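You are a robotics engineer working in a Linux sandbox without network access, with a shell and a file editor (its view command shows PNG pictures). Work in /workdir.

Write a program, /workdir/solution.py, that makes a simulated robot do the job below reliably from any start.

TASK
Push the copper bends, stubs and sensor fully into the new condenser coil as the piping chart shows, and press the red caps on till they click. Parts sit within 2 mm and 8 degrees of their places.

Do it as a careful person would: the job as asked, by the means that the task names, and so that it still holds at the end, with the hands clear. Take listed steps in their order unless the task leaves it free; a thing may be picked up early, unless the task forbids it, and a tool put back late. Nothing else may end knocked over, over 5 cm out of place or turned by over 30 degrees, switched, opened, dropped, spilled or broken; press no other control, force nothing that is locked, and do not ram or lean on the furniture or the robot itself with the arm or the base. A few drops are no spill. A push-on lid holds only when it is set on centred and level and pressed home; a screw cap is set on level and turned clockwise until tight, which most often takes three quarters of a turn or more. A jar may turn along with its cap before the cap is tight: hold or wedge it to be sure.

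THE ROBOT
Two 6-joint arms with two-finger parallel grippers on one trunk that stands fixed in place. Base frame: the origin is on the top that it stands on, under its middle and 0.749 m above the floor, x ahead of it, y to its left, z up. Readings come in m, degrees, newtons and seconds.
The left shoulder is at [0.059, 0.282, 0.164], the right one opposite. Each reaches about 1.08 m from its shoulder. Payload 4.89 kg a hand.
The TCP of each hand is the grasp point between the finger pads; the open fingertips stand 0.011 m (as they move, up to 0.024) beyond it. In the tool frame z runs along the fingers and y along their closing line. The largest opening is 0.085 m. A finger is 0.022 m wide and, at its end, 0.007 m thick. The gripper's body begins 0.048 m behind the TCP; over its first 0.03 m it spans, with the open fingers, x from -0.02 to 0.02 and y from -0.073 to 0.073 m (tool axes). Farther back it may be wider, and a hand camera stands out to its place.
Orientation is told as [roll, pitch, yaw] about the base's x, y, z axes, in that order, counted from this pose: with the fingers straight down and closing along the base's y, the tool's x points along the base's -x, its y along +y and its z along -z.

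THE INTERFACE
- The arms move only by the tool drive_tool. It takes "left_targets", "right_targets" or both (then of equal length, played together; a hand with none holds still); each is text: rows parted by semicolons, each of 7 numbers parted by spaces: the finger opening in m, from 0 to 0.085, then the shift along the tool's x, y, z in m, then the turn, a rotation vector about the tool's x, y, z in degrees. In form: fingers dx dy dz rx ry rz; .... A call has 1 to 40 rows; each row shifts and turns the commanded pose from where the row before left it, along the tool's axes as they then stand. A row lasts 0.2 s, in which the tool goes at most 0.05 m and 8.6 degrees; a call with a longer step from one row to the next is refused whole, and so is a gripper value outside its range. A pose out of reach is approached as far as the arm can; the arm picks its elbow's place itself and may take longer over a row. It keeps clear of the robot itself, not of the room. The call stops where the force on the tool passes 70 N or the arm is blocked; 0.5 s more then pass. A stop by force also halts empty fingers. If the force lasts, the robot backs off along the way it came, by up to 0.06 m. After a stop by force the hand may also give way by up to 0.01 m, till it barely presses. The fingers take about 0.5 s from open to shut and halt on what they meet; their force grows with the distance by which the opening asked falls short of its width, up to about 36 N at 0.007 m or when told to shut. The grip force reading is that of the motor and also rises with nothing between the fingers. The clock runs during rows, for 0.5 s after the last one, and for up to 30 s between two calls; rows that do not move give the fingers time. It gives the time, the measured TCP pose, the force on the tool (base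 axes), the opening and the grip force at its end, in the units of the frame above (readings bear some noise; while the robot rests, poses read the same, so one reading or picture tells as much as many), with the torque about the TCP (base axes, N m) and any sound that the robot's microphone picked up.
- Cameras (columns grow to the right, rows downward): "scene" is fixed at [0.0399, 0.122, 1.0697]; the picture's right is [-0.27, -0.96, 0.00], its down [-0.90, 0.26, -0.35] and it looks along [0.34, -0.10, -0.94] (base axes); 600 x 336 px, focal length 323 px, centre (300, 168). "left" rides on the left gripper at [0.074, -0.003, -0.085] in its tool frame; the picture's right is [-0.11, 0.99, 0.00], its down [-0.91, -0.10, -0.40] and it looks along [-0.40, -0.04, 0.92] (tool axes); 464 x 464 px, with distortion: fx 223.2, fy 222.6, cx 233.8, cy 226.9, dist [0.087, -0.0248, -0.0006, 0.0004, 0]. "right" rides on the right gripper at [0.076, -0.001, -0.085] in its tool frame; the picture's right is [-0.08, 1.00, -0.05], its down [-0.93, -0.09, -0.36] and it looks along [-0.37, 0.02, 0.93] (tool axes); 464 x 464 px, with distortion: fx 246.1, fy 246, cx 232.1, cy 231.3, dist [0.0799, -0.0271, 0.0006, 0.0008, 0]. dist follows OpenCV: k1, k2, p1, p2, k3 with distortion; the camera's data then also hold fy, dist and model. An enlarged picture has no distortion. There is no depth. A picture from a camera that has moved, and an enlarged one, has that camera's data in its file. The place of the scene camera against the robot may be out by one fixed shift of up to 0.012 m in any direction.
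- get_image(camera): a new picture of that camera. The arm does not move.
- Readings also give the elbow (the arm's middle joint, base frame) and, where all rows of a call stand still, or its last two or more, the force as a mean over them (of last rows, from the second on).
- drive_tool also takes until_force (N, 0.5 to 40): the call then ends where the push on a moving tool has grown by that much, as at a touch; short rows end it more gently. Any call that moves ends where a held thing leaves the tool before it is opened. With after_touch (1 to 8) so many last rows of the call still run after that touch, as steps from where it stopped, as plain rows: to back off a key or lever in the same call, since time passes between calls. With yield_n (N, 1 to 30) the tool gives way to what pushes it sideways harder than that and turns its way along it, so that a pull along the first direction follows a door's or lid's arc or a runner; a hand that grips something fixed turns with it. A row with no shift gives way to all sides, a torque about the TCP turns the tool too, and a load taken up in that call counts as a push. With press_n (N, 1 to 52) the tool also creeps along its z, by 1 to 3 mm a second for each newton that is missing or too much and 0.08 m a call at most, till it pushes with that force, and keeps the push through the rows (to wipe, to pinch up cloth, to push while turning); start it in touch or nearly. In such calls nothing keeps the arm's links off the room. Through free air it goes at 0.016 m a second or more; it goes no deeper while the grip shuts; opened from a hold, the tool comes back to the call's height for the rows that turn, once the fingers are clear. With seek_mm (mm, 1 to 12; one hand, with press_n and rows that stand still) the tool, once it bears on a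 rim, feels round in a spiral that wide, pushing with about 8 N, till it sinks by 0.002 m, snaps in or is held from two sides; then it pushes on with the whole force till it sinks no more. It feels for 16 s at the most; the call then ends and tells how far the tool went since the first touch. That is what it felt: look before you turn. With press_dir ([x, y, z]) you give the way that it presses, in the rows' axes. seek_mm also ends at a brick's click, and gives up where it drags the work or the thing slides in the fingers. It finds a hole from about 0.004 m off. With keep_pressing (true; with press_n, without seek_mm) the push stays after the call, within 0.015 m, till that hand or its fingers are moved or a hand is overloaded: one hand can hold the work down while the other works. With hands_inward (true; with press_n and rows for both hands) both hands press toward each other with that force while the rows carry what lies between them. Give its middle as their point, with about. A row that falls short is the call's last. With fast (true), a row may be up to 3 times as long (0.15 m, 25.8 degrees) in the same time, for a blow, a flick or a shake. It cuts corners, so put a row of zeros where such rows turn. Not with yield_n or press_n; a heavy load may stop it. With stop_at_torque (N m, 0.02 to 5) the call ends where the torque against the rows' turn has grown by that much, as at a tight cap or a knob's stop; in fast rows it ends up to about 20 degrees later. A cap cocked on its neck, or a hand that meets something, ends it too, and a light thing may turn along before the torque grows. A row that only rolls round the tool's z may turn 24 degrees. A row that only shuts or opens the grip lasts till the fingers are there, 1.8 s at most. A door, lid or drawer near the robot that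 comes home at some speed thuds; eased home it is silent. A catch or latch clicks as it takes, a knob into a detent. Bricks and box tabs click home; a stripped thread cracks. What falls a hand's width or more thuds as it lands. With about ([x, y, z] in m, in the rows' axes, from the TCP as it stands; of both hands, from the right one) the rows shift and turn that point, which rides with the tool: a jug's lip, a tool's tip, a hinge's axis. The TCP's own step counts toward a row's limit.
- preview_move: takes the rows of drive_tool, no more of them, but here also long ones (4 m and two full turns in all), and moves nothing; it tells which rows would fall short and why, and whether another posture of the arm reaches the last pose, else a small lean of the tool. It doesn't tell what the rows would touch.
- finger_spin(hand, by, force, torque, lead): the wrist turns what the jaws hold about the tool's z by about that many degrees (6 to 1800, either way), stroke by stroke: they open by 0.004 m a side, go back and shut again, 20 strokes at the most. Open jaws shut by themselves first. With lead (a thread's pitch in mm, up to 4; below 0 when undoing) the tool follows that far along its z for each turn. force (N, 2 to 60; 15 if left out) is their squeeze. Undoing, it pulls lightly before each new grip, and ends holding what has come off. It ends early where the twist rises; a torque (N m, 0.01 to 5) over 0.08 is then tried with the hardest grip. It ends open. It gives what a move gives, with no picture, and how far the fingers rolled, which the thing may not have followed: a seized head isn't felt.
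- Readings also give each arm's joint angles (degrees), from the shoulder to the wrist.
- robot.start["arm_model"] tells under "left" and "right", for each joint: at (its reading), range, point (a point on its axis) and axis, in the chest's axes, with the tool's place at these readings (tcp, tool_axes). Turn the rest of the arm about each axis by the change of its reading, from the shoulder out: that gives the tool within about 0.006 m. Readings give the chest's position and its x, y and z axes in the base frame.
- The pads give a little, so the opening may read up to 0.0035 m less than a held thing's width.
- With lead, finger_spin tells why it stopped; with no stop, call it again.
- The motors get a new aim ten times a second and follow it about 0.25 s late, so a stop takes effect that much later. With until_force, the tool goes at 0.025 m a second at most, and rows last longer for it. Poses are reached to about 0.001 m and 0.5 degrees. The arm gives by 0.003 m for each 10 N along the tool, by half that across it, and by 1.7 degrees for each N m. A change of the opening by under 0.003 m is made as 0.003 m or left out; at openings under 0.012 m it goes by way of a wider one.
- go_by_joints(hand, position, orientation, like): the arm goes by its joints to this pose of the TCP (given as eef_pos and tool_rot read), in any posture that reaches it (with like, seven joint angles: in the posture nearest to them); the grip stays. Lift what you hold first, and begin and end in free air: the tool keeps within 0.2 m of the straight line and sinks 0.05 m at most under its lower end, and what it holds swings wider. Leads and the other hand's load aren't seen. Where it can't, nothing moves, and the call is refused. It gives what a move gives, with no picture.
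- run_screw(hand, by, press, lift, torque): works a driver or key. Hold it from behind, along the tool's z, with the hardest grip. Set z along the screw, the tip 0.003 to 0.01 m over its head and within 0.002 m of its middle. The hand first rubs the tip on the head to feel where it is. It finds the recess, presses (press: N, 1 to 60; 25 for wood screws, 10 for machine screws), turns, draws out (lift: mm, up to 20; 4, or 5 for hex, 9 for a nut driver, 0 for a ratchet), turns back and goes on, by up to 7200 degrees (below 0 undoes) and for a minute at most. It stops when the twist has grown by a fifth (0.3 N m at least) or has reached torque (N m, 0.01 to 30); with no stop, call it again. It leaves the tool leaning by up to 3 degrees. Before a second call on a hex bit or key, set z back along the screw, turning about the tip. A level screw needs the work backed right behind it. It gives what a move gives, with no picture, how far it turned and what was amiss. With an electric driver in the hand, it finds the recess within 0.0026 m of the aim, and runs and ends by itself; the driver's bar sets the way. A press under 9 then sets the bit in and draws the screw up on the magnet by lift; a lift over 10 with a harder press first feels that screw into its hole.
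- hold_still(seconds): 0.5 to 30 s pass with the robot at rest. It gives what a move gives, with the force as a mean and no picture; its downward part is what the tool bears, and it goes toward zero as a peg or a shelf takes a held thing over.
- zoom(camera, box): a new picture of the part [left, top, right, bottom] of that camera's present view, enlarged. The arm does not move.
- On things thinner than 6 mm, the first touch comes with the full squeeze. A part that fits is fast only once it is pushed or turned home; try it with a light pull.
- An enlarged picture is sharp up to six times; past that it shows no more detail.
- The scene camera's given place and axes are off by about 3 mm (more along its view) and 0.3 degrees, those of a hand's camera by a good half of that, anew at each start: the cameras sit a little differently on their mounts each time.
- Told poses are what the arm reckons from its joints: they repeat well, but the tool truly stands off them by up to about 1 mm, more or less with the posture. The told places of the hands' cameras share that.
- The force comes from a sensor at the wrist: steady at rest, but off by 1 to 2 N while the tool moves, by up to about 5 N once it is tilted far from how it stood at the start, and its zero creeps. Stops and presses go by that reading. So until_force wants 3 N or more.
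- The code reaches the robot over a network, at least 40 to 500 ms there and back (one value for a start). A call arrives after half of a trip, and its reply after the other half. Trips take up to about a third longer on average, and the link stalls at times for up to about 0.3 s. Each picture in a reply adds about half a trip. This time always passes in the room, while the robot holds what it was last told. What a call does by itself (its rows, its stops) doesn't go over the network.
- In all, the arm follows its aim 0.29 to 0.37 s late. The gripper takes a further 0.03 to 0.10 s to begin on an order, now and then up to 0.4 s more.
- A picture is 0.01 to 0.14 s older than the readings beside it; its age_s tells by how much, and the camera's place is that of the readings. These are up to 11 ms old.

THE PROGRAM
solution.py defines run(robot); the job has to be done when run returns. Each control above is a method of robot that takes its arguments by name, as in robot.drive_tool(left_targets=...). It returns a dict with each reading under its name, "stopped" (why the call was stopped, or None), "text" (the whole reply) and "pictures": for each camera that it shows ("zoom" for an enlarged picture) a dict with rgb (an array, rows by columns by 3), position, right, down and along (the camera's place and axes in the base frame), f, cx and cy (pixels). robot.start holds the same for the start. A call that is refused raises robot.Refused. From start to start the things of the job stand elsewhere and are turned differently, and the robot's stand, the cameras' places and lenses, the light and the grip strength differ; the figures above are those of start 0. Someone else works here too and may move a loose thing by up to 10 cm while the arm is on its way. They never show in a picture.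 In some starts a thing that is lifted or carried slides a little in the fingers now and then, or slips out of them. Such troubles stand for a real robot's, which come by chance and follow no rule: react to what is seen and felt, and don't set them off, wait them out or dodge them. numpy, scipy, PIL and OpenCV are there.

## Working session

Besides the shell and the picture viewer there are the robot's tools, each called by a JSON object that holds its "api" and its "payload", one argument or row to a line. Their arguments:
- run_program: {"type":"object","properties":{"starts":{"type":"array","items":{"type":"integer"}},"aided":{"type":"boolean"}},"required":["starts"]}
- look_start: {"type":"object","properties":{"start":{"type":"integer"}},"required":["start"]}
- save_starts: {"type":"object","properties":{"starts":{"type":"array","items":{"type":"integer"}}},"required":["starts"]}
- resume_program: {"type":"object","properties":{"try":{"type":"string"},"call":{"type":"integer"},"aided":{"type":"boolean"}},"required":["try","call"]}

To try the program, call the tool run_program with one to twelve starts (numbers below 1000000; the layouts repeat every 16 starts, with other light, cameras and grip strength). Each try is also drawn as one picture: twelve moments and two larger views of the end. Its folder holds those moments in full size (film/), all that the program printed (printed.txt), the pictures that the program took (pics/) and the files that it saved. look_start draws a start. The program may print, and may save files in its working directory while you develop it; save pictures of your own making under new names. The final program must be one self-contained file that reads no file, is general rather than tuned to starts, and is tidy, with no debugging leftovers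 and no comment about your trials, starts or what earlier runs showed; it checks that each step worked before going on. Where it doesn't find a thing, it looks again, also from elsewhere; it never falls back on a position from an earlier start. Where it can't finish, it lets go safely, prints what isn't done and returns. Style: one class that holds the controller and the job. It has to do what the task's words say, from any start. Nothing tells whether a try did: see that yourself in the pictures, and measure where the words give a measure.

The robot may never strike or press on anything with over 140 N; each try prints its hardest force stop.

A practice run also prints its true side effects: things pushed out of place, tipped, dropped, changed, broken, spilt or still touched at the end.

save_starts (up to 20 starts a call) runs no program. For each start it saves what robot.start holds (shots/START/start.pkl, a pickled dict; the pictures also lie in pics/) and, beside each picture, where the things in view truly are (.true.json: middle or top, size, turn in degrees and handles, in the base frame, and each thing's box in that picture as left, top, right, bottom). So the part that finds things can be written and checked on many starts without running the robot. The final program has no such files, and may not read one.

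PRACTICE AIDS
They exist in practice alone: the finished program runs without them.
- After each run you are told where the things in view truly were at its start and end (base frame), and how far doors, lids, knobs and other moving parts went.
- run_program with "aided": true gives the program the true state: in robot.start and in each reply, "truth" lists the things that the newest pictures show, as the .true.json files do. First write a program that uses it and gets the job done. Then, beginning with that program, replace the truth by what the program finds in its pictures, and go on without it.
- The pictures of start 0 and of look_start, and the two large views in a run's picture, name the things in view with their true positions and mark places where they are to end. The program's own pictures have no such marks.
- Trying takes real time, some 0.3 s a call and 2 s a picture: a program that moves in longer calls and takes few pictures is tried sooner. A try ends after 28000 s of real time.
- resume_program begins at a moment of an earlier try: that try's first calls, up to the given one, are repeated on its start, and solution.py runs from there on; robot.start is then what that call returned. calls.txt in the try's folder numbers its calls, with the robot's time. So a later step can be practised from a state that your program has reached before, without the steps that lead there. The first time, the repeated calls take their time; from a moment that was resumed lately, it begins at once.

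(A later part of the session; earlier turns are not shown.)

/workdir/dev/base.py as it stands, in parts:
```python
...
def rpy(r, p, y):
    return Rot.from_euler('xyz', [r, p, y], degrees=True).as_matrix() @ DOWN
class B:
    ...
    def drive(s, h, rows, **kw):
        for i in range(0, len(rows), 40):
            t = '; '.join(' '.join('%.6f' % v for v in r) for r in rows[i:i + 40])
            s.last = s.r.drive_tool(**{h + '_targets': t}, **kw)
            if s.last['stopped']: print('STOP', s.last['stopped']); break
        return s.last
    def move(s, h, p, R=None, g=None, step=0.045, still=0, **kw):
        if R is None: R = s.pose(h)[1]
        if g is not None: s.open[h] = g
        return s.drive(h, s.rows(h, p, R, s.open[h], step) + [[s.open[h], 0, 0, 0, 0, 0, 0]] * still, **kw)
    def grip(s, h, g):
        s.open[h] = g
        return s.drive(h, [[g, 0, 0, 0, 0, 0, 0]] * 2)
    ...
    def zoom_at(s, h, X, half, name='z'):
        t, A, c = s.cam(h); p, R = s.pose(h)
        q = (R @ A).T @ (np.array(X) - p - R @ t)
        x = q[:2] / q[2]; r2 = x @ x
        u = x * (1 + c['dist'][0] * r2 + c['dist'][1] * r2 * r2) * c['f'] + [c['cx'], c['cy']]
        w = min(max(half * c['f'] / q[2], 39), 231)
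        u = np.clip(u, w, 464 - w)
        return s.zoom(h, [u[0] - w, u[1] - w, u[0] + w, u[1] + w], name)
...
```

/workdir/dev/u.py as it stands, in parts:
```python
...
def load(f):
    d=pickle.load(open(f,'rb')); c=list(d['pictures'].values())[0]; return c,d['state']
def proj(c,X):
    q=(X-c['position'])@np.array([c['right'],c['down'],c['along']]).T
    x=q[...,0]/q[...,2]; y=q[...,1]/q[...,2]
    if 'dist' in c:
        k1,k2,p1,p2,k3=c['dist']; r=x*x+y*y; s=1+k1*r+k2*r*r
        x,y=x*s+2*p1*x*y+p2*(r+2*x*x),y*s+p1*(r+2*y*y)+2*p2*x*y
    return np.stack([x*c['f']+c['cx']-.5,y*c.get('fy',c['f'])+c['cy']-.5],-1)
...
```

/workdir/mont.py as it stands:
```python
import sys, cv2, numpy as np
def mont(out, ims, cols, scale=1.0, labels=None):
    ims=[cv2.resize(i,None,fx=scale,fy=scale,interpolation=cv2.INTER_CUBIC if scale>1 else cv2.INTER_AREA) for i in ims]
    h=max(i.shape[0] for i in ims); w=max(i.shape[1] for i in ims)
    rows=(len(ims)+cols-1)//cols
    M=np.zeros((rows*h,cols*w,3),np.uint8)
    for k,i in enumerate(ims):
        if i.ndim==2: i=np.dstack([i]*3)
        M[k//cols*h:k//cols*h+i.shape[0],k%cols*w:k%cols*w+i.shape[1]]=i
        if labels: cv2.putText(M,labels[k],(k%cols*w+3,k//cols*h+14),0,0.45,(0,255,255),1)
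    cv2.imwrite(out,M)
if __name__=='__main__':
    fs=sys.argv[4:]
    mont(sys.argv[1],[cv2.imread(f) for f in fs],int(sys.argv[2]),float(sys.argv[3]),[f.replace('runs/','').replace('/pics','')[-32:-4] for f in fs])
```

View /workdir/pics/m.png

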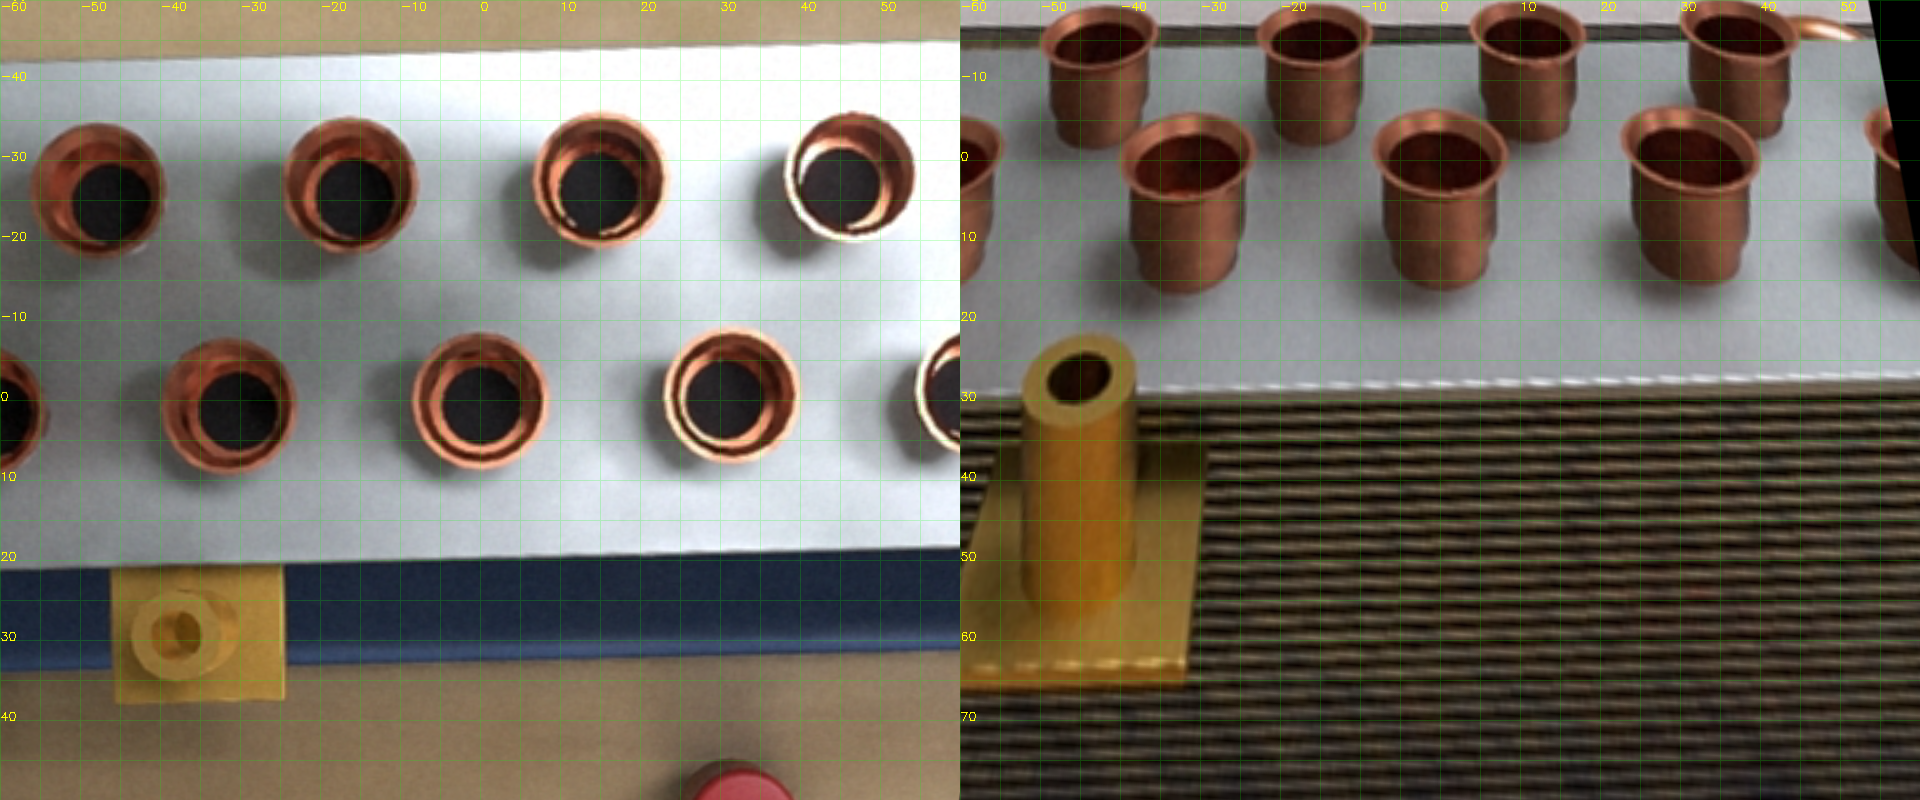

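```bash
cd /workdir; cat > dev/c1.py <<'E'
import sys; sys.path.insert(0,'/workdir/dev')
from u import *
from types import SimpleNamespace as NS
from scipy.spatial import cKDTree
from scipy.optimize import least_squares
np.set_printoptions(precision=4,suppress=True,linewidth=200)
PITCH=0.031
HOLES=np.array([[(r-.5)*PITCH*np.sqrt(.75),(5.75-.5*r-i)*PITCH,0] for r in (0,1) for i in range(12)])
def pose(p=(0,0,0),R=np.eye(3)):
    T=np.eye(4);T[:3,:3]=R;T[:3,3]=p;return T
def twist(v): return pose(v[:3],Rot.from_rotvec(v[3:6]).as_matrix())
def apply(T,X): return np.asarray(X)@T[:3,:3].T+T[:3,3]
def mkview(c):
    return NS(rgb=c['rgb'],T=pose(c['position'],Rot.from_matrix(np.array([c['right'],c['down'],c['along']]).T).as_matrix()),f=np.array([c['f'],c.get('fy',c['f'])]),c=np.array([c['cx'],c['cy']])-.5,dist=c.get('dist',np.zeros(5)))
def project(v,X,T=None):
    T=v.T if T is None else T
    q=(X-T[:3,3])@T[:3,:3]; x=q[...,:2]/np.maximum(q[...,2:],1e-3); r=np.minimum((x*x).sum(-1,keepdims=True),2.5)
    return x*(1+v.dist[0]*r+v.dist[1]*r*r)*v.f+v.c
def sample(im,uv,b=0):
    s=uv.shape[:-1]; m=uv.reshape(s[0],-1,2).astype(np.float32)
    return cv2.remap(im,m,None,cv2.INTER_LINEAR,borderMode=cv2.BORDER_REPLICATE).reshape(s+im.shape[2:])
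def find_coil(v,z=0.085):
    st=0.0015
    g=np.stack(np.meshgrid(np.arange(0.1,0.6,st),np.arange(-.35,.35,st)+v.T[1,3],[z],indexing='ij'),-1)[:,:,0]
    L=np.log(cv2.GaussianBlur(v.rgb.astype(np.float32),(0,0),0.8)+8); a=sample(L[...,0]-L[...,1],project(v,g))
    d=cv2.GaussianBlur(a,(0,0),4.5)-cv2.GaussianBlur(a,(0,0),8)
    P=g[(d==cv2.dilate(d,np.ones((13,13))))&(d>0.015)]
    w=P[:,0]+1j*P[:,1]; h=HOLES[:,0]+1j*HOLES[:,1]; tree=cKDTree(P[:,:2]); best=(1,None)
    for i in range(len(w)):
        for k in (w-w[i])/(h[10]-h[1]):
            if .88<abs(k)<1.12 and k.real>0:
                q=w[i]+k*(h-h[1]); e,j=tree.query(np.c_[q.real,q.imag]); s=np.minimum(e,.008).mean()
                if s<best[0]: best=(s,e,j)
    if best[1] is None: return None
    s,e,j=best; ok=e<.006
    k,o=np.linalg.lstsq(np.c_[h,np.ones(24)][ok],w[j][ok],rcond=None)[0]
    return ok.sum(),s,np.array([o.real,o.imag,z+.004,np.angle(k),abs(k)])
def coilT(x): return twist([*x[:3],0,0,x[3]])
ang=np.arange(20)*np.pi/10; RING=np.c_[np.cos(ang),np.sin(ang),0*ang]
def rim_edges(v,T,x,reach):
    C=coilT(x); cen=np.repeat(HOLES,20,0); n=np.tile(RING,(24,1))
    X=apply(C,(cen+n*.0082)*x[4]); N=n@C[:3,:3].T
    t=(T[:3,3]-X); t=t[:,:2]/t[:,2:]
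    uv=project(v,X,T)
    ok=((t*N[:,:2]).sum(1)<.08)&(np.hypot(*t.T)<.75)&(uv>8).all(1)&(uv<456).all(1)
    offs=np.linspace(-reach,reach,41)
    U=project(v,X[ok,None]+N[ok,None]*offs[:,None],T)
    im=cv2.GaussianBlur(v.rgb.astype(np.float32),(0,0),0.8)
    c=sample(im,U); f=(c[...,0]-c[...,2])/(c.sum(-1)+MIX)
    g=-np.gradient(f,offs,axis=1)*np.exp(-.5*(offs/reach)**2)
    k=g.argmax(1); s=g.max(1); good=(k>0)&(k<40)&(s>.4*np.median(s))
    return cen[ok][good],n[ok][good],U[np.arange(len(k)),k][good]
MIX=300
def ba(views,x,cam=True):
    p=np.r_[x,.0082,np.zeros(6)]
    for reach in (.004,.003,.002,.0012,.0012):
        obs=[rim_edges(v,v.T@twist(p[6:]),p,reach) for v in views]
        def res(p):
            C=coilT(p); out=[]
            for v,(cen,n,uv) in zip(views,obs):
                T=v.T@twist(p[6:]); X=apply(C,(cen+n*p[5])*p[4]); a=project(v,X,T)
                tg=project(v,X+np.cross([0,0,1e-3],n@C[:3,:3].T),T)-a
                out.append(((uv-a)[:,0]*tg[:,1]-(uv-a)[:,1]*tg[:,0])/(tg*tg).sum(1))
            return np.r_[np.concatenate(out),p[6:9]/.002*(1 if cam else 1e3),p[9:]/.003*(1 if cam else 1e3),(p[5]-.0082)/.0002]
        r=least_squares(res,p,loss='soft_l1',f_scale=.15,x_scale=np.r_[[1e-3]*3,1e-2,1e-2,1e-3,[1e-3]*6]); p=r.x
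    return p,np.median(abs(r.fun)),[len(o[0]) for o in obs]
if __name__=='__main__':
  for s in (4,10,15,30):
    fs=sorted(glob.glob(f'runs/007_start{s}/*.pkl'))
    r=find_coil(mkview(load(fs[2])[0])); print(s,r)
    x=ba([mkview(load(fs[k])[0]) for k in (2,3)],r[2],False)[0][:5]; print('  ',x)
    for h in('right','left'):
        V=[mkview(load(f)[0]) for f in fs if 'coil' in f and h in f]
        for MIX in (100,1000):
            p,e,n=ba(V,x); print(h,p[:6],p[6:9]*1000,np.degrees(p[9:]),round(e,3),n)
E
time python3 dev/c1.py
```

```text
4 (np.int64(24), np.float64(0.0009454584363869312), array([ 0.2859, -0.0146,  0.089 , -0.0867,  0.9672]))
   [ 0.2868 -0.0139  0.0839 -0.0877  0.9716]
right [ 0.3105 -0.0728  0.2233 -0.089   0.4341  0.0077] [ 4.0591 44.0877  0.5582] [-0.3213 -0.7266 -0.0143] 0.172 [188, 210, 162, 108]
right [ 0.3017 -0.0524  0.174  -0.0839  0.624   0.0082] [ 1.8233 28.7266  0.3631] [-0.0059 -0.0164 -0.0076] 0.146 [187, 207, 163, 108]
left [ 0.3302 -0.0202  0.2952 -0.246   0.0049  0.0082] [-2.1256 68.7859 37.546 ] [ 0.0103 -0.0029 -0.0024] 0.111 [182, 264, 169, 214]
left [ 0.3194 -0.0189  0.2586 -0.0847  0.2426  0.0078] [-1.0631 57.6533 13.8062] [-0.0154 -0.1787 -0.0166] 0.109 [190, 268, 170, 192]
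10 (np.int64(24), np.float64(0.0008702476107556247), array([ 0.3241, -0.1441,  0.089 , -0.0766,  1.01  ]))
   [ 0.3231 -0.1435  0.0904 -0.0764  0.9928]
right [ 0.33   -0.1196  0.2165 -0.4244  0.0006  0.0082] [ -2.2519  41.1411 108.1236] [ 0.0082  0.0019 -0.0003] 0.203 [317, 63, 91, 248]
right [ 0.3301 -0.1196  0.2417 -6.4336 -0.      0.0082] [-1.697  50.746  84.2177] [ 0.0014 -0.0014 -0.0019] 0.011 [412, 284, 298, 288]Traceback (most recent call last):
  File "/workdir/dev/c1.py", line 75, in <module>
    p,e,n=ba(V,x); print(h,p[:6],p[6:9]*1000,np.degrees(p[9:]),round(e,3),n)
          ~~^^^^^
  File "/workdir/dev/c1.py", line 57, in ba
    obs=[rim_edges(v,v.T@twist(p[6:]),p,reach) for v in views]
         ~~~~~~~~~^^^^^^^^^^^^^^^^^^^^^^^^^^^^
  File "/workdir/dev/c1.py", line 49, in rim_edges
    c=sample(im,U); f=(c[...,0]-c[...,2])/(c.sum(-1)+MIX)
  File "/workdir/dev/c1.py", line 20, in sample
    s=uv.shape[:-1]; m=uv.reshape(s[0],-1,2).astype(np.float32)
                       ~~~~~~~~~~^^^^^^^^^^^
ValueError: cannot reshape array of size 0 into shape (0,newaxis,2)

real	0m15.950s
user	0m25.742s
sys	0m0.140s
```

```bash
cd /workdir; python3 - <<'E'
s=open('dev/c1.py').read()
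s=s.replace("return cen[ok][good],n[ok][good],U[np.arange(len(k)),k][good]","""tg=project(v,X+np.cross([0,0,1e-3],N),T)-uv; m=np.c_[tg[:,1],-tg[:,0]]/np.hypot(*tg.T)[:,None]
    return cen[ok][good],n[ok][good],U[np.arange(len(k)),k][good],m[ok][good]""")
s=s.replace("(cen,n,uv) in","(cen,n,uv,m) in")
s=s.replace("""                tg=project(v,X+np.cross([0,0,1e-3],n@C[:3,:3].T),T)-a
                out.append(((uv-a)[:,0]*tg[:,1]-(uv-a)[:,1]*tg[:,0])/(tg*tg).sum(1))""","                out.append(((uv-a)*m).sum(1))")
s=s.replace("np.concatenate(out),","0.3*np.arctan(np.concatenate(out)/.6),").replace("loss='soft_l1',f_scale=.15,","")
s=s.replace("if 'coil' in f and h in f]","if 'coil' in f and h in f]+[mkview(load(fs[k])[0]) for k in ((2,3) if h=='right' else (8,))]")
s=s.replace("    offs=np.linspace","    if ok.sum()<5: return cen[:0],n[:0],uv[:0],uv[:0]\n    offs=np.linspace")
open('dev/c1.py','w').write(s)
E
export OMP_NUM_THREADS=1 OPENBLAS_NUM_THREADS=1; time python3 dev/c1.py
```

```text
4 (np.int64(24), np.float64(0.0009454584363869312), array([ 0.2859, -0.0146,  0.089 , -0.0867,  0.9672]))
   [ 0.2866 -0.0141  0.0825 -0.087   0.9701]
right [ 0.2862 -0.0141  0.0838 -0.0834  0.9701  0.008 ] [ 0.0273 -0.7526 -0.3392] [-0.085   0.0397 -0.0284] 0.1 [188, 206, 161, 106, 271, 88]
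right [ 0.2862 -0.0148  0.0845 -0.0838  0.9687  0.0083] [-0.0145 -0.354  -0.1617] [-0.0429  0.0481 -0.0577] 0.078 [187, 207, 163, 110, 280, 90]
left [ 0.287  -0.0147  0.0854 -0.0787  0.9595  0.0079] [-2.0415 -0.1167 -0.2236] [-0.1013 -0.1872 -0.0949] 0.103 [191, 261, 164, 197, 256]
left [ 0.2867 -0.0149  0.0856 -0.0792  0.9617  0.0081] [-2.3152 -0.3136 -0.2831] [-0.0717 -0.1445 -0.0478] 0.081 [191, 264, 170, 199, 268]
10 (np.int64(24), np.float64(0.0008702476107556247), array([ 0.3241, -0.1441,  0.089 , -0.0766,  1.01  ]))
   [ 0.3231 -0.1434  0.089  -0.0765  0.9927]
right [ 0.3259 -0.1448  0.0896 -0.0782  0.9945  0.0078] [-0.489   1.9113  0.6929] [-0.1336 -0.1681 -0.0648] 0.104 [194, 194, 154, 204, 259, 185]
right [ 0.3259 -0.1452  0.09   -0.0763  0.9931  0.0081] [-0.9821  2.0298  0.7525] [-0.1195 -0.0793 -0.0193] 0.072 [197, 199, 157, 205, 284, 194]
left [ 0.3255 -0.1445  0.085  -0.0776  0.9879  0.0079] [-0.0998 -2.0174 -0.9864] [ 0.0083 -0.1185 -0.1077] 0.125 [113, 149, 117, 180, 139]
left [ 0.326  -0.1447  0.0879 -0.0746  0.9845  0.0081] [-0.1297 -1.8022 -0.8827] [ 0.0248 -0.1299 -0.1013] 0.085 [111, 151, 121, 178, 135]
15 (np.int64(24), np.float64(0.0009342962190772523), array([0.3378, 0.0157, 0.089 , 0.1095, 1.0321]))
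   [0.3363 0.0128 0.0916 0.1043 1.0148]
right [0.3356 0.0127 0.0918 0.1093 1.0077 0.0079] [ 0.7331 -0.49   -0.1871] [-0.0564 -0.0093 -0.008 ] 0.106 [179, 131, 116, 102, 196, 57]
right [0.3356 0.0125 0.0938 0.1097 1.0094 0.0081] [ 0.7904 -0.4206 -0.1512] [-0.0373 -0.0085 -0.0318] 0.073 [174, 133, 120, 100, 207, 55]
left [0.3348 0.0126 0.0939 0.1109 1.0043 0.0078] [-0.1202  0.177   0.0829] [-0.09   -0.1076 -0.1167] 0.131 [181, 175, 149, 182, 229]
left [0.3348 0.0123 0.0936 0.1096 1.0051 0.0081] [-0.4055  0.2     0.1226] [-0.0368 -0.0695 -0.0523] 0.103 [191, 178, 153, 184, 245]
30 (np.int64(24), np.float64(0.0013206909181383269), array([ 0.2348, -0.162 ,  0.089 ,  0.0587,  1.0391]))
   [ 0.2352 -0.1608  0.0909  0.0599  1.013 ]
right [ 0.2348 -0.161   0.0917  0.0606  1.0134  0.0079] [ 0.547   0.0345 -0.0321] [ 0.0494 -0.1115 -0.1068] 0.12 [83, 237, 84, 125, 317, 235]
right [ 0.2348 -0.1613  0.0917  0.061   1.0121  0.0082] [ 0.4322 -0.0451 -0.0697] [ 0.0469 -0.0542 -0.1072] 0.099 [83, 243, 86, 125, 326, 241]
left [ 0.234  -0.162   0.0914  0.0532  1.0128  0.0079] [-0.272  -2.4938 -1.4334] [ 0.0961 -0.09   -0.0194] 0.153 [33, 143, 49, 109, 136]
left [ 0.2347 -0.1617  0.0931  0.057   1.0089  0.0081] [-0.6679 -2.4441 -1.4165] [ 0.0847 -0.0347 -0.0014] 0.119 [31, 146, 50, 108, 143]
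real	0m7.114s
user	0m6.877s
sys	0m0.134s
```

```bash
cd /workdir; export OMP_NUM_THREADS=1; python3 - <<'E'
import sys; sys.path.insert(0,'dev')
import c1
from c1 import *
c1.MIX=1000
fs=sorted(glob.glob('runs/003_start0/*.pkl'))
V=[mkview(load(fs[k])[0]) for k in (1,2,3,4)]
r=find_coil(V[0]); print(r)
x=r[2].copy(); 
c=V[0].T[:3,3]; k=(c[2]-0.086)/(c[2]-0.082); x[:2]=c[:2]+(x[:2]-c[:2])*k; x[2]=0.086
p=ba(V,x,False)[0]; print(p)
k=(c[2]-0.086)/(c[2]-p[2]); print(c[:2]+(p[:2]-c[:2])*k,p[3],p[4]*k)
E
```

```text
(np.int64(24), np.float64(0.001141393239966519), array([ 0.3186, -0.0106,  0.089 , -0.0309,  1.0241]))
[  2156089.4487   2524757.2385 -15895604.9094        -0.032   64719237.8487         0.0082         0.             0.            -0.            -0.            -0.            -0.    ]
[ 0.3182 -0.0107] -0.032027255448643106 1.0121792962429448
```

```bash
cd /workdir; cat > dev/e4.py <<'E'
def run(robot):
    b = B(robot); h = 'right'
    P = 0.031 * 1.012; yw = -0.032
    def hole(r, i):
        a, c = (r - .5) * P * .866, (5.75 - .5 * r - (i - 1)) * P
        return np.array([0.3182 + a * np.cos(yw) - c * np.sin(yw), -0.0107 + a * np.sin(yw) + c * np.cos(yw)])
    def show(tag, r):
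        print(tag, r[h + '_eef_pos'], r[h + '_tool_rot'], r[h + '_wrist_force'], r[h + '_opening'], [l for l in r['text'].split('\n') if not l.startswith(('left', 'right_', 'right joints', 'chest', 't:'))])
    def tr(xy):
        r = b.zoom_at(h, [*xy, 0.09], 0.05)
        print('   TRUE', [(t['name'], t['centre'], t['yaw'], t['tilt'], t['foot_top_z']) for t in r['truth'] if np.hypot(*(np.array(t['centre'][:2]) - xy)) < 0.02])
    b.move('left', [0.45, 0.42, 0.34])
    b.move(h, [0.42, -0.35, 0.30], rpy(0, 0, 0))
    for k in range(3): show('still', b.drive(h, [[0.085, 0, 0, 0, 0, 0, 0]]))
    for k in range(8): show('0.2', b.drive(h, [[0.085, 0, 0, 0.0002, 0, 0, 0]]))
    for k in range(6): show('2', b.drive(h, [[0.085, 0, 0, 0.002, 0, 0, 0]]))
    well = (hole(0, 7) * 3 + hole(0, 6)) / 4 + 0.029 * np.array([-np.cos(yw), -np.sin(yw)])
    jobs = [((0.439, -0.16, 0.029, 63), (hole(0, 12) + hole(1, 12)) / 2, -31.8, 0.086 + 0.038, 0.012),
            ((0.343, -0.43, 0.042, 90), hole(0, 11), 88, 0.086 + 0.051, 0.013),
            ((0.379, 0.061, 0.033, 0), well, 0, 0.083 + 0.042, 0.010),
            ((0.239, -0.09, 0.009, 0), hole(0, 11), 88, 0.127 + 0.018, 0.012)]
    for n, ((x, y, top, yaw), xy, yaw2, ztouch, up) in enumerate(jobs):
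        R = rpy(0, 0, yaw)
        b.move(h, [x, y, 0.2], R, 0.03)
        b.move(h, [x, y, top + up], R, 0.03)
        r = b.grip(h, 0.0); show('grip', r)
        up = r[h + '_eef_pos'][2] - top
        b.move(h, [x, y, 0.2], R)
        R = rpy(0, 0, yaw2)
        b.move(h, [*xy, 0.2], R)
        print('target', xy, 'rim touch at', ztouch + up)
        show('hover', b.move(h, [*xy, ztouch + up + 0.004], R))
        tr(xy)
        show('touch', b.drive(h, [[0, 0, 0, 0.001, 0, 0, 0]] * 30, until_force=4))
        if n >= 2:
            show('seek', b.drive(h, [[0, 0, 0, 0, 0, 0, 0]] * 3, press_n=25, seek_mm=3))
            show('push', b.drive(h, [[0, 0, 0, 0.0015, 0, 0, 0]] * 25, until_force=35))
        else:
            for k in range(10):
                r = b.drive(h, [[0, 0, 0, 0.0015, 0, 0, 0]] * 2); show('step', r)
                if r[h + '_wrist_force'][2] > 45: break
        f = b.last[h + '_wrist_force'][2]
        show('relax', b.drive(h, [[0, 0, 0, -0.0003 * max(f, 0), 0, 0, 0]]))
        b.grip(h, b.last[h + '_opening'] + 0.008)
        b.move(h, [*xy, 0.2], R)
        tr(xy)
        b.grip(h, 0)
        b.move(h, [*xy, ztouch + 0.026], R)
        show('top', b.drive(h, [[0, 0, 0, 0.002, 0, 0, 0]] * 20, until_force=5))
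        show('press', b.drive(h, [[0, 0, 0, 0, 0, 0, 0]] * 6, press_n=50))
        b.move(h, [*xy, 0.2], R)
        b.grip(h, 0.03)
        tr(xy)
E
cat dev/base.py dev/e4.py > solution.py
```

```text
(no output)
```

{"api": "run_program", "payload": {
  "starts": [0],
  "aided": true
}}

```text
start 0: the program ran to its end; ended at 194 s after 119 calls; force stops 0; side effects: none; picture: runs/008_start0/film.png
truly, at the start (base frame, m): short return bend middle [0.48, 0.374, 0.01], turned -121.0 degrees; short return bend middle [0.541, 0.283, 0.01], turned 82.0 degrees; short return bend middle [0.413, 0.41, 0.01], turned 75.0 degrees; short return bend middle [0.439, -0.16, 0.01], turned -117.0 degrees; short return bend middle [0.436, -0.428, 0.01], turned -75.0 degrees; short return bend middle [0.197, -0.427, 0.01], turned 73.0 degrees; short return bend middle [0.482, -0.335, 0.01], turned 116.0 degrees; tall crossover bend middle [0.374, 0.302, 0.026], turned -93.0 degrees; collared gas stub middle [0.444, 0.158, 0.017], turned -113.0 degrees; tall crossover bend middle [0.353, -0.319, 0.026], turned -92.0 degrees; collared gas stub middle [0.343, -0.43, 0.017], turned -91.0 degrees; blue coil sensor middle [0.379, 0.061, 0.012], turned 63.0 degrees; red dust cap middle [0.239, -0.09, 0.0], turned -61.0 degrees; red dust cap middle [0.446, -0.279, 0.0], turned 8.0 degrees; piping chart middle [0.584, -0.048, 0.122], turned -93.0 degrees; black test plug middle [0.39, 0.512, -0.002], turned 100.0 degrees
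truly, at the end (base frame, m): short return bend middle [0.48, 0.374, 0.01], turned -121.0 degrees; short return bend middle [0.541, 0.283, 0.01], turned 82.0 degrees; short return bend middle [0.208, 0.332, 0.01], turned 121.0 degrees; short return bend middle [0.413, 0.41, 0.01], turned 75.0 degrees; short return bend middle [0.314, -0.183, 0.096], turned 148.0 degrees; short return bend middle [0.436, -0.428, 0.01], turned -75.0 degrees; short return bend middle [0.197, -0.427, 0.01], turned 73.0 degrees; tall crossover bend middle [0.374, 0.302, 0.026], turned -93.0 degrees; collared gas stub middle [0.444, 0.158, 0.017], turned -113.0 degrees; tall crossover bend middle [0.353, -0.319, 0.026], turned -92.0 degrees; collared gas stub middle [0.301, -0.144, 0.103], turned -91.0 degrees; blue coil sensor middle [0.278, -0.011, 0.085], turned 62.0 degrees; red dust cap middle [0.301, -0.144, 0.124], turned 21.0 degrees; red dust cap middle [0.446, -0.279, 0.0], turned 8.0 degrees; piping chart middle [0.584, -0.048, 0.122], turned -93.0 degrees; black test plug middle [0.39, 0.512, -0.002], turned 100.0 degrees
8, 0.1] 0.0115 []
   TRUE [('blue coil sensor', [0.277, -0.011, 0.085], 62.0, 1, [0.064, 0.106])]
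STOP stopped in row 14 (right hand): the force on the tool changed by as much as was asked; the commanded pose now lies on the row's line, as far along as the tool got
top [0.2758, -0.009, 0.13] [0.1, 0.0, 0.0] [-0.3, -0.3, 0.4] 0.0 ["stopped in row 14 (right hand): the force on the tool changed by as much as was asked; the commanded pose now lies on the row's line, as far along as the tool got"]
press [0.2763, -0.009, 0.1294] [0.0, -0.5, 0.0] [-7.2, -10.5, 51.1] 0.0 []
   TRUE [('blue coil sensor', [0.278, -0.011, 0.085], 62.0, 1, [0.064, 0.106])]
grip [0.2388, -0.0899, 0.0215] [0.0, 0.1, 0.0] [0.2, -0.3, -0.1] 0.0181 []
target [ 0.30035701 -0.14352812] rim touch at 0.1575
hover [0.3008, -0.1439, 0.162] [0.3, 0.0, 87.9] [-0.5, 0.2, -0.4] 0.0181 []
   TRUE [('collared gas stub', [0.301, -0.144, 0.103], -92.0, 0, [0.078, 0.128]), ('red dust cap', [0.3, -0.143, 0.14], 27.0, 0, [0.132, 0.149])]
STOP stopped in row 19 (right hand): the force on the tool changed by as much as was asked; the commanded pose now lies on the row's line, as far along as the tool got
touch [0.3013, -0.1437, 0.147] [0.3, 0.0, 87.9] [0.1, -0.4, 0.4] 0.0181 ["stopped in row 19 (right hand): the force on the tool changed by as much as was asked; the commanded pose now lies on the row's line, as far along as the tool got"]
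seek [0.3023, -0.146, 0.1467] [0.5, -0.2, 87.3] [-1.1, 2.9, 8.0] 0.0181 ['the right tool went since the first touch: [0.0008, -0.0024, -0.0001]']
push [0.3028, -0.1459, 0.1174] [0.0, -0.1, 88.1] [-2.6, -0.1, 26.5] 0.0181 ['heard: snap']
relax [0.302, -0.1463, 0.1152] [0.3, -0.1, 88.1] [-1.2, 3.0, 3.0] 0.0164 []
   TRUE [('collared gas stub', [0.301, -0.144, 0.103], -91.0, 0, [0.078, 0.128]), ('red dust cap', [0.301, -0.144, 0.124], 21.0, 0, [0.116, 0.133])]
STOP stopped in row 10 (right hand): the force on the tool changed by as much as was asked; the commanded pose now lies on the row's line, as far along as the tool got
top [0.3015, -0.1428, 0.157] [0.1, 0.2, 87.6] [-0.4, -0.1, 1.1] 0.0 ["stopped in row 10 (right hand): the force on the tool changed by as much as was asked; the commanded pose now lies on the row's line, as far along as the tool got"]
press [0.3028, -0.1427, 0.1566] [-0.5, 0.1, 87.6] [-4.3, -2.6, 48.2] 0.0 []
   TRUE [('collared gas stub', [0.301, -0.144, 0.103], -91.0, 0, [0.078, 0.128]), ('red dust cap', [0.301, -0.144, 0.124], 21.0, 0, [0.116, 0.133])]
```

```bash
cd /workdir; head -62 runs/008_start0/printed.txt | cut -c1-330
```

```text
still [0.4202, -0.3499, 0.2994] [0.0, 0.0, 0.0] [-0.4, 0.4, -0.2] 0.0853 []
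still [0.4202, -0.3499, 0.2994] [0.0, 0.0, 0.0] [-0.1, 0.3, -0.4] 0.0853 []
still [0.4202, -0.3499, 0.2994] [0.0, 0.0, 0.0] [-0.2, 0.5, -0.1] 0.0853 []
0.2 [0.4202, -0.3499, 0.2994] [0.0, 0.0, 0.0] [-0.4, 0.4, -0.3] 0.0853 []
0.2 [0.4202, -0.3499, 0.2994] [0.0, 0.0, 0.0] [-0.1, 0.0, -0.4] 0.0853 []
0.2 [0.4202, -0.3499, 0.2994] [0.0, 0.0, 0.0] [-0.3, 0.7, -0.1] 0.0853 []
0.2 [0.4202, -0.3499, 0.2994] [0.0, 0.0, 0.0] [-0.5, 0.5, -0.3] 0.0853 []
0.2 [0.4202, -0.3499, 0.2994] [0.0, 0.0, 0.0] [0.1, 0.2, -0.6] 0.0853 []
0.2 [0.4204, -0.35, 0.2985] [0.0, 0.0, 0.0] [0.0, -0.1, 0.1] 0.0853 []
0.2 [0.4204, -0.35, 0.2986] [0.0, 0.0, 0.0] [0.2, -0.1, 0.1] 0.0853 []
0.2 [0.4204, -0.35, 0.2986] [0.0, 0.0, 0.0] [-0.2, 0.0, 0.2] 0.0853 []
2 [0.4204, -0.3496, 0.2966] [0.0, 0.0, 0.0] [-0.3, 0.6, 0.1] 0.0853 []
2 [0.4203, -0.3499, 0.2945] [0.0, 0.0, 0.0] [0.1, 0.0, 0.0] 0.0853 []
2 [0.4205, -0.35, 0.2923] [0.0, 0.0, 0.0] [-0.4, -0.1, -0.6] 0.0853 []
2 [0.4204, -0.3495, 0.2903] [0.0, 0.0, 0.0] [-0.8, 0.2, -0.1] 0.0853 []
2 [0.4204, -0.3499, 0.2883] [0.0, 0.0, 0.0] [-0.2, -0.5, 0.0] 0.0853 []
2 [0.4203, -0.35, 0.2863] [0.0, 0.0, 0.0] [0.0, -0.1, 0.1] 0.0853 []
grip [0.4397, -0.1603, 0.0413] [0.0, -0.1, 63.3] [0.0, -0.1, 0.4] 0.0124 []
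target [ 0.31267947 -0.18315766] rim touch at 0.1363
hover [0.3122, -0.1826, 0.1405] [0.3, 0.1, -31.9] [-0.3, -0.2, -0.7] 0.0124 []
   TRUE [('short return bend', [0.312, -0.182, 0.109], 148.0, 2, [0.09, 0.128])]
STOP stopped in row 9 (right hand): the force on the tool changed by as much as was asked; the commanded pose now lies on the row's line, as far along as the tool got
touch [0.3127, -0.1833, 0.1341] [0.3, 0.1, -31.9] [-0.1, -1.6, 0.2] 0.0124 ["stopped in row 9 (right hand): the force on the tool changed by as much as was asked; the commanded pose now lies on the row's line, as far along as the tool got"]
step [0.3128, -0.1833, 0.1313] [0.2, 0.0, -31.9] [-0.4, -1.8, 0.5] 0.0124 []
step [0.3129, -0.1834, 0.1287] [0.2, -0.1, -31.9] [1.1, -2.6, 0.9] 0.0124 []
step [0.3133, -0.183, 0.1276] [0.3, 0.0, -31.9] [0.6, -3.1, 6.5] 0.0124 []
step [0.3136, -0.1826, 0.1273] [0.4, 0.0, -31.9] [-0.4, -3.1, 12.4] 0.0124 []
step [0.3134, -0.1826, 0.1268] [0.3, -0.1, -31.9] [-3.3, -4.7, 19.6] 0.0124 []
step [0.3134, -0.1829, 0.1252] [0.3, -0.1, -31.9] [-3.7, -5.1, 23.1] 0.0124 []
step [0.3133, -0.1828, 0.1242] [0.3, -0.1, -31.9] [-4.8, -5.3, 28.1] 0.0124 []
step [0.3135, -0.1825, 0.1205] [0.4, -0.2, -31.9] [-4.2, -5.4, 26.5] 0.012 []
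step [0.3137, -0.1827, 0.1158] [0.4, -0.1, -31.9] [-3.0, -4.7, 23.5] 0.012 []
step [0.3137, -0.1827, 0.1158] [0.4, -0.1, -31.9] [-4.5, -5.2, 30.3] 0.012 []
relax [0.3136, -0.1827, 0.1158] [0.4, -0.1, -31.9] [1.4, -2.1, 5.0] 0.012 []
   TRUE [('short return bend', [0.313, -0.183, 0.096], 148.0, 0, [0.078, 0.115])]
STOP stopped in row 9 (right hand): the force on the tool changed by as much as was asked; the commanded pose now lies on the row's line, as far along as the tool got
top [0.3128, -0.1832, 0.1376] [0.3, -0.1, -31.9] [-0.3, 0.1, 0.8] 0.0 ["stopped in row 9 (right hand): the force on the tool changed by as much as was asked; the commanded pose now lies on the row's line, as far along as the tool got"]
press [0.3136, -0.1819, 0.1373] [0.7, -0.2, -31.9] [-11.3, -1.7, 48.5] 0.0 []
   TRUE [('short return bend', [0.314, -0.183, 0.096], 148.0, 0, [0.078, 0.115])]
grip [0.3435, -0.4304, 0.0552] [0.0, 0.2, 89.8] [-0.4, -0.5, -0.4] 0.0124 []
target [ 0.30035701 -0.14352812] rim touch at 0.15019999999999997
hover [0.3004, -0.1436, 0.1547] [0.1, -0.4, 87.9] [0.0, -0.2, -0.2] 0.0124 []
   TRUE [('collared gas stub', [0.3, -0.142, 0.116], -93.0, 1, [0.09, 0.141])]
STOP stopped in row 9 (right hand): the force on the tool changed by as much as was asked; the commanded pose now lies on the row's line, as far along as the tool got
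touch [0.3008, -0.1437, 0.149] [0.0, -0.2, 87.9] [-0.6, 0.2, -0.1] 0.0124 ["stopped in row 9 (right hand): the force on the tool changed by as much as was asked; the commanded pose now lies on the row's line, as far along as the tool got"]
step [0.301, -0.1438, 0.1473] [-0.2, -0.1, 87.9] [2.2, -0.7, 0.1] 0.0124 []
step [0.3005, -0.1428, 0.1434] [-0.1, -0.1, 87.9] [0.8, -1.0, 0.1] 0.0124 []
step [0.3008, -0.143, 0.1419] [0.0, -0.1, 87.9] [-0.8, -1.7, 4.6] 0.0124 []
step [0.3007, -0.1429, 0.1419] [-0.2, -0.1, 87.9] [-0.3, -2.9, 10.6] 0.0124 []
step [0.3012, -0.1429, 0.1418] [-0.3, -0.3, 87.9] [-0.6, -1.7, 18.1] 0.0124 []
step [0.3016, -0.1425, 0.14] [-0.2, -0.2, 87.9] [-1.7, -4.3, 24.0] 0.0124 []
step [0.3018, -0.1428, 0.1396] [-0.2, -0.3, 87.9] [-3.4, -3.7, 30.8] 0.0124 []
step [0.3019, -0.1427, 0.1396] [-0.1, -0.1, 87.9] [-5.0, -6.3, 36.9] 0.0124 []
step [0.302, -0.1432, 0.1395] [-0.2, -0.3, 88.0] [-5.8, -5.4, 44.6] 0.0124 []
step [0.3022, -0.143, 0.1395] [-0.1, 0.0, 88.0] [-7.8, -9.3, 53.4] 0.0124 []
relax [0.3016, -0.143, 0.1396] [-0.2, -0.1, 87.9] [0.3, -2.6, 10.9] 0.0124 []
   TRUE [('collared gas stub', [0.301, -0.144, 0.103], -92.0, 0, [0.078, 0.128])]
STOP stopped in row 8 (right hand): the force on the tool changed by as much as was asked; the commanded pose now lies on the row's line, as far along as the tool got
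top [0.3013, -0.1436, 0.1521] [-0.1, 0.4, 87.9] [-0.4, 0.0, 0.6] 0.0 ["stopped in row 8 (right hand): the force on the tool changed by as much as was asked; the commanded pose now lies on the row's line, as far along as the tool got"]
press [0.3026, -0.1428, 0.1519] [-0.4, 0.1, 87.9] [-5.0, -3.9, 49.6] 0.0 []
   TRUE [('collared gas stub', [0.301, -0.144, 0.103], -92.0, 0, [0.078, 0.128])]
grip [0.3791, 0.06, 0.0434] [0.0, 0.2, -0.1] [-0.5, -0.2, 0.2] 0.0115 []
```

```bash
cd /workdir; sed -n 63,72p runs/008_start0/printed.txt | cut -c1-250; L=($(ls runs/008_start0/pics/*.png | tail -n +4)); python3 mont.py pics/m.png 6 0.65 ${L[@]}
```

```text
target [ 0.27563773 -0.00933754] rim touch at 0.1354
hover [0.276, -0.0093, 0.1396] [0.0, 0.1, -0.1] [-0.1, -0.3, -0.2] 0.0115 []
   TRUE [('blue coil sensor', [0.276, -0.009, 0.108], 63.0, 1, [0.087, 0.129])]
STOP stopped in row 9 (right hand): the force on the tool changed by as much as was asked; the commanded pose now lies on the row's line, as far along as the tool got
touch [0.2759, -0.0092, 0.1343] [0.0, 0.1, -0.1] [-0.3, -0.2, 0.2] 0.0115 ["stopped in row 9 (right hand): the force on the tool changed by as much as was asked; the commanded pose now lies on the row's line, as far along as the tool got"]
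STOP stopped in row 3 (right hand): it sank and bears again, or is held from two sides; the commanded pose is now the measured one
seek [0.2774, -0.0105, 0.1152] [-0.3, 0.0, -0.1] [-0.5, 0.3, 1.2] 0.0115 ['the right tool went since the first touch: [0.0013, -0.0013, -0.019]', 'stopped in row 3 (right hand): it sank and bears again, or is held from two sides; the commanded pose i
STOP stopped in row 17 (right hand): the force on the tool changed by as much as was asked; the commanded pose now lies on the row's line, as far along as the tool got
push [0.2783, -0.0104, 0.1063] [-0.6, -0.2, 0.0] [-1.0, -0.1, 0.4] 0.0115 ["stopped in row 17 (right hand): the force on the tool changed by as much as was asked; the commanded pose now lies on the row's line, as far along as the tool got"]
relax [0.2782, -0.0104, 0.1064] [-0.6, -0.3, 0.0] [1.9, -0.8, 0.1] 0.0115 []
```

View /workdir/pics/m.png

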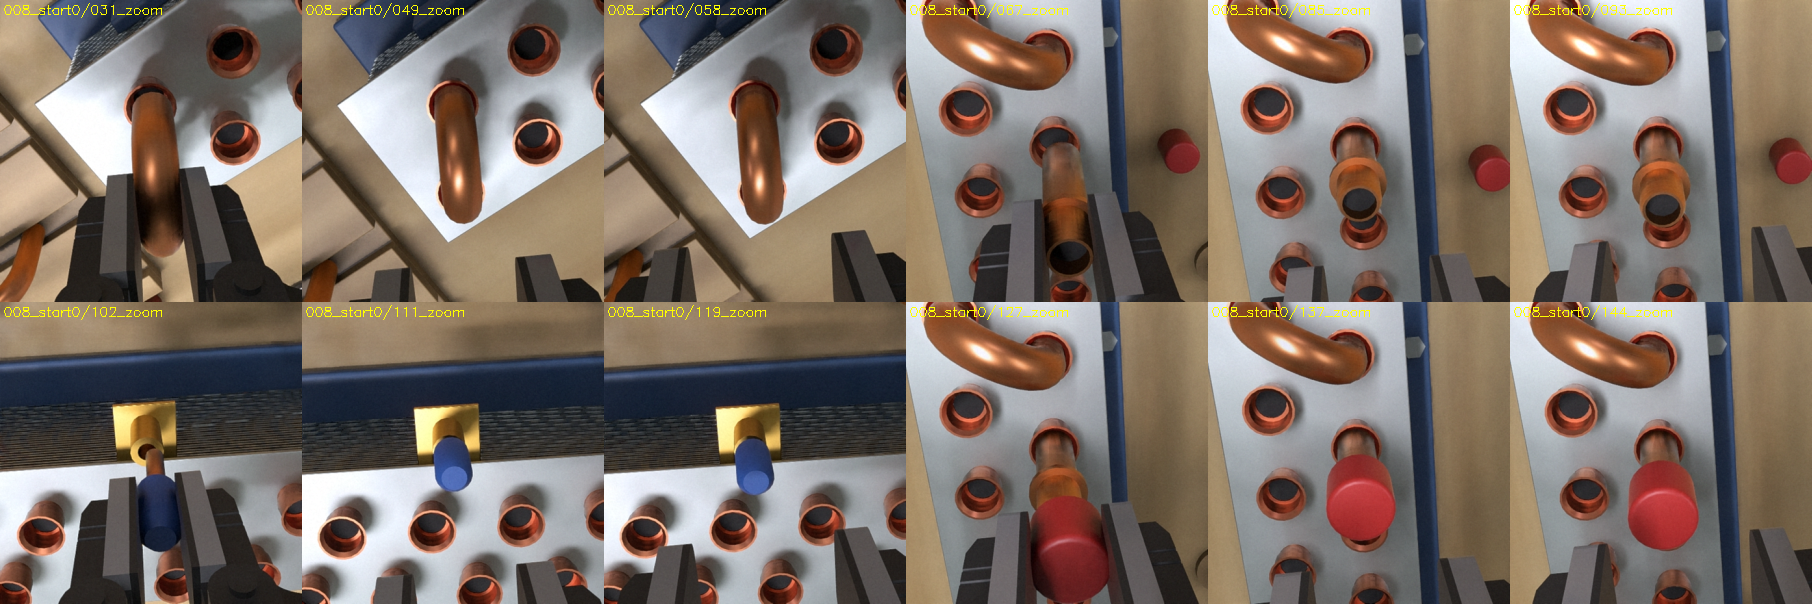

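```bash
cd /workdir; export OMP_NUM_THREADS=1; python3 - <<'E'
import sys; sys.path.insert(0,'dev')
from c1 import *
C={4:[0.2865,-0.0148,0.085,-0.081,0.965,-0.006],10:[0.326,-0.145,0.089,-0.076,0.99,-0.005],15:[0.3352,0.0125,0.0937,0.1097,1.007,-0.002],30:[0.2348,-0.1615,0.092,0.059,1.011,-0.003]}
ims=[]
for s,x in C.items():
    fs=sorted(glob.glob(f'runs/007_start{s}/*.pkl'))[:12]
    g=np.stack(np.meshgrid(np.arange(0.5,-0.25,-.0015),np.arange(.8,-.65,-.0015),[x[5]-x[2]],indexing='ij'),-1)[:,:,0]
    G=apply(coilT(x),g); acc=0;W=0
    for f in fs:
        v=mkview(load(f)[0]); uv=project(v,G); ok=(uv>0).all(-1)&(uv[...,0]<463)&(uv[...,1]<280)
        w=ok/(np.linalg.norm(G[...,:2]-v.T[:2,3],axis=-1)+.05)**10
        acc=acc+sample(v.rgb,uv)*w[...,None];W=W+w
    im=np.ascontiguousarray((acc/(W[...,None]+1e-9)).astype(np.uint8)[...,::-1])
    for a in np.arange(-.2,.51,.1): y=int((.5-a)/.0015); im[y::9999,::3]=(0,255,0); cv2.putText(im,'%.1f'%a,(0,y),0,.4,(0,255,255))
    for a in np.arange(-.6,.81,.1): y=int((.8-a)/.0015); im[::3,y::9999]=(0,255,0); cv2.putText(im,'%.1f'%a,(y,10),0,.4,(0,255,255))
    ims.append(im)
mont('pics/m.png',ims,2)
fs=sorted(glob.glob(f'runs/007_start30/*.pkl'))
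def tri(obs):
    A=np.zeros((3,3));b=np.zeros(3)
    for k,u in obs:
        v=mkview(load(fs[k])[0]); u=np.array(u,float)%464
        x=cv2.undistortPoints(u[None,None],np.array([[v.f[0],0,v.c[0]],[0,v.f[1],v.c[1]],[0,0,1]]),v.dist)[0,0]
        d=v.T[:3,:3]@[*x,1]; d/=np.linalg.norm(d);M=np.eye(3)-np.outer(d,d);A+=M;b+=M@v.T[:3,3]
    X=np.linalg.solve(A,b); return X,apply(np.linalg.inv(coilT(C[30])),X)[:2]
print('pipe',tri([(10,(1113,1274)),(11,(1548,1056))]))
print('comp top',tri([(10,(1087,1248)),(11,(1497,1034))]))
print('acc pipe',tri([(9,(713,1238)),(6,(1188,566))]))
print('wiring corner',tri([(10,(1227,1301)),(11,(1725,1161))]))
print('box corner',tri([(10,(1057,1094)),(9,(713,1099))]))
print('chart TL',tri([(1,(875,278)),(7,(1535,691))]),'BL',tri([(1,(778,92)),(7,(1567,510))]))
print('chart TR',tri([(0,(134,313)),(5,(883,780))]),'BR',tri([(0,(170,125)),(5,(785,581))]))
print('chart green B6',tri([(1,(621,216)),(0,(367,210))]),'red F11',tri([(1,(497,209)),(0,(220,206))]))
print('holder',tri([(2,(1122,41)),(3,(1751,9))]))
print('mount plate',tri([(3,(1477,58)),(4,(249,517))]),tri([(3,(1620,53)),(4,(400,504))]))
E
```

```text
pipe (array([0.4837, 0.4123, 0.273 ]), array([0.2823, 0.5582]))
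comp top (array([0.4753, 0.3796, 0.2506]), array([0.272 , 0.5259]))
acc pipe (array([0.4814, 0.2963, 0.2326]), array([0.2732, 0.4425]))
wiring corner (array([0.5641, 0.5398, 0.2541]), array([0.3701, 0.6806]))
box corner (array([0.3702, 0.3006, 0.0566]), array([0.1624, 0.4534]))
chart TL (array([0.57  , 0.007 , 0.2537]), array([0.3446, 0.1484])) BL (array([ 0.4241, -0.0054, -0.0015]), array([0.1981, 0.1447]))
chart TR (array([ 0.6041, -0.3997,  0.2531]), array([ 0.3546, -0.2596])) BR (array([ 0.4579, -0.4119,  0.0026]), array([ 0.2079, -0.2631]))
chart green B6 (array([ 0.5427, -0.1931,  0.1808]), array([ 0.3055, -0.0497])) red F11 (array([ 0.5411, -0.3319,  0.158 ]), array([ 0.2957, -0.1881]))
holder (array([ 0.1318, -0.1655,  0.0132]), array([-0.103 ,  0.0021]))
mount plate (array([ 0.1639, -0.5157,  0.0088]), array([-0.0916, -0.3494])) (array([ 0.1618, -0.3235, -0.0018]), array([-0.0824, -0.1574]))
```

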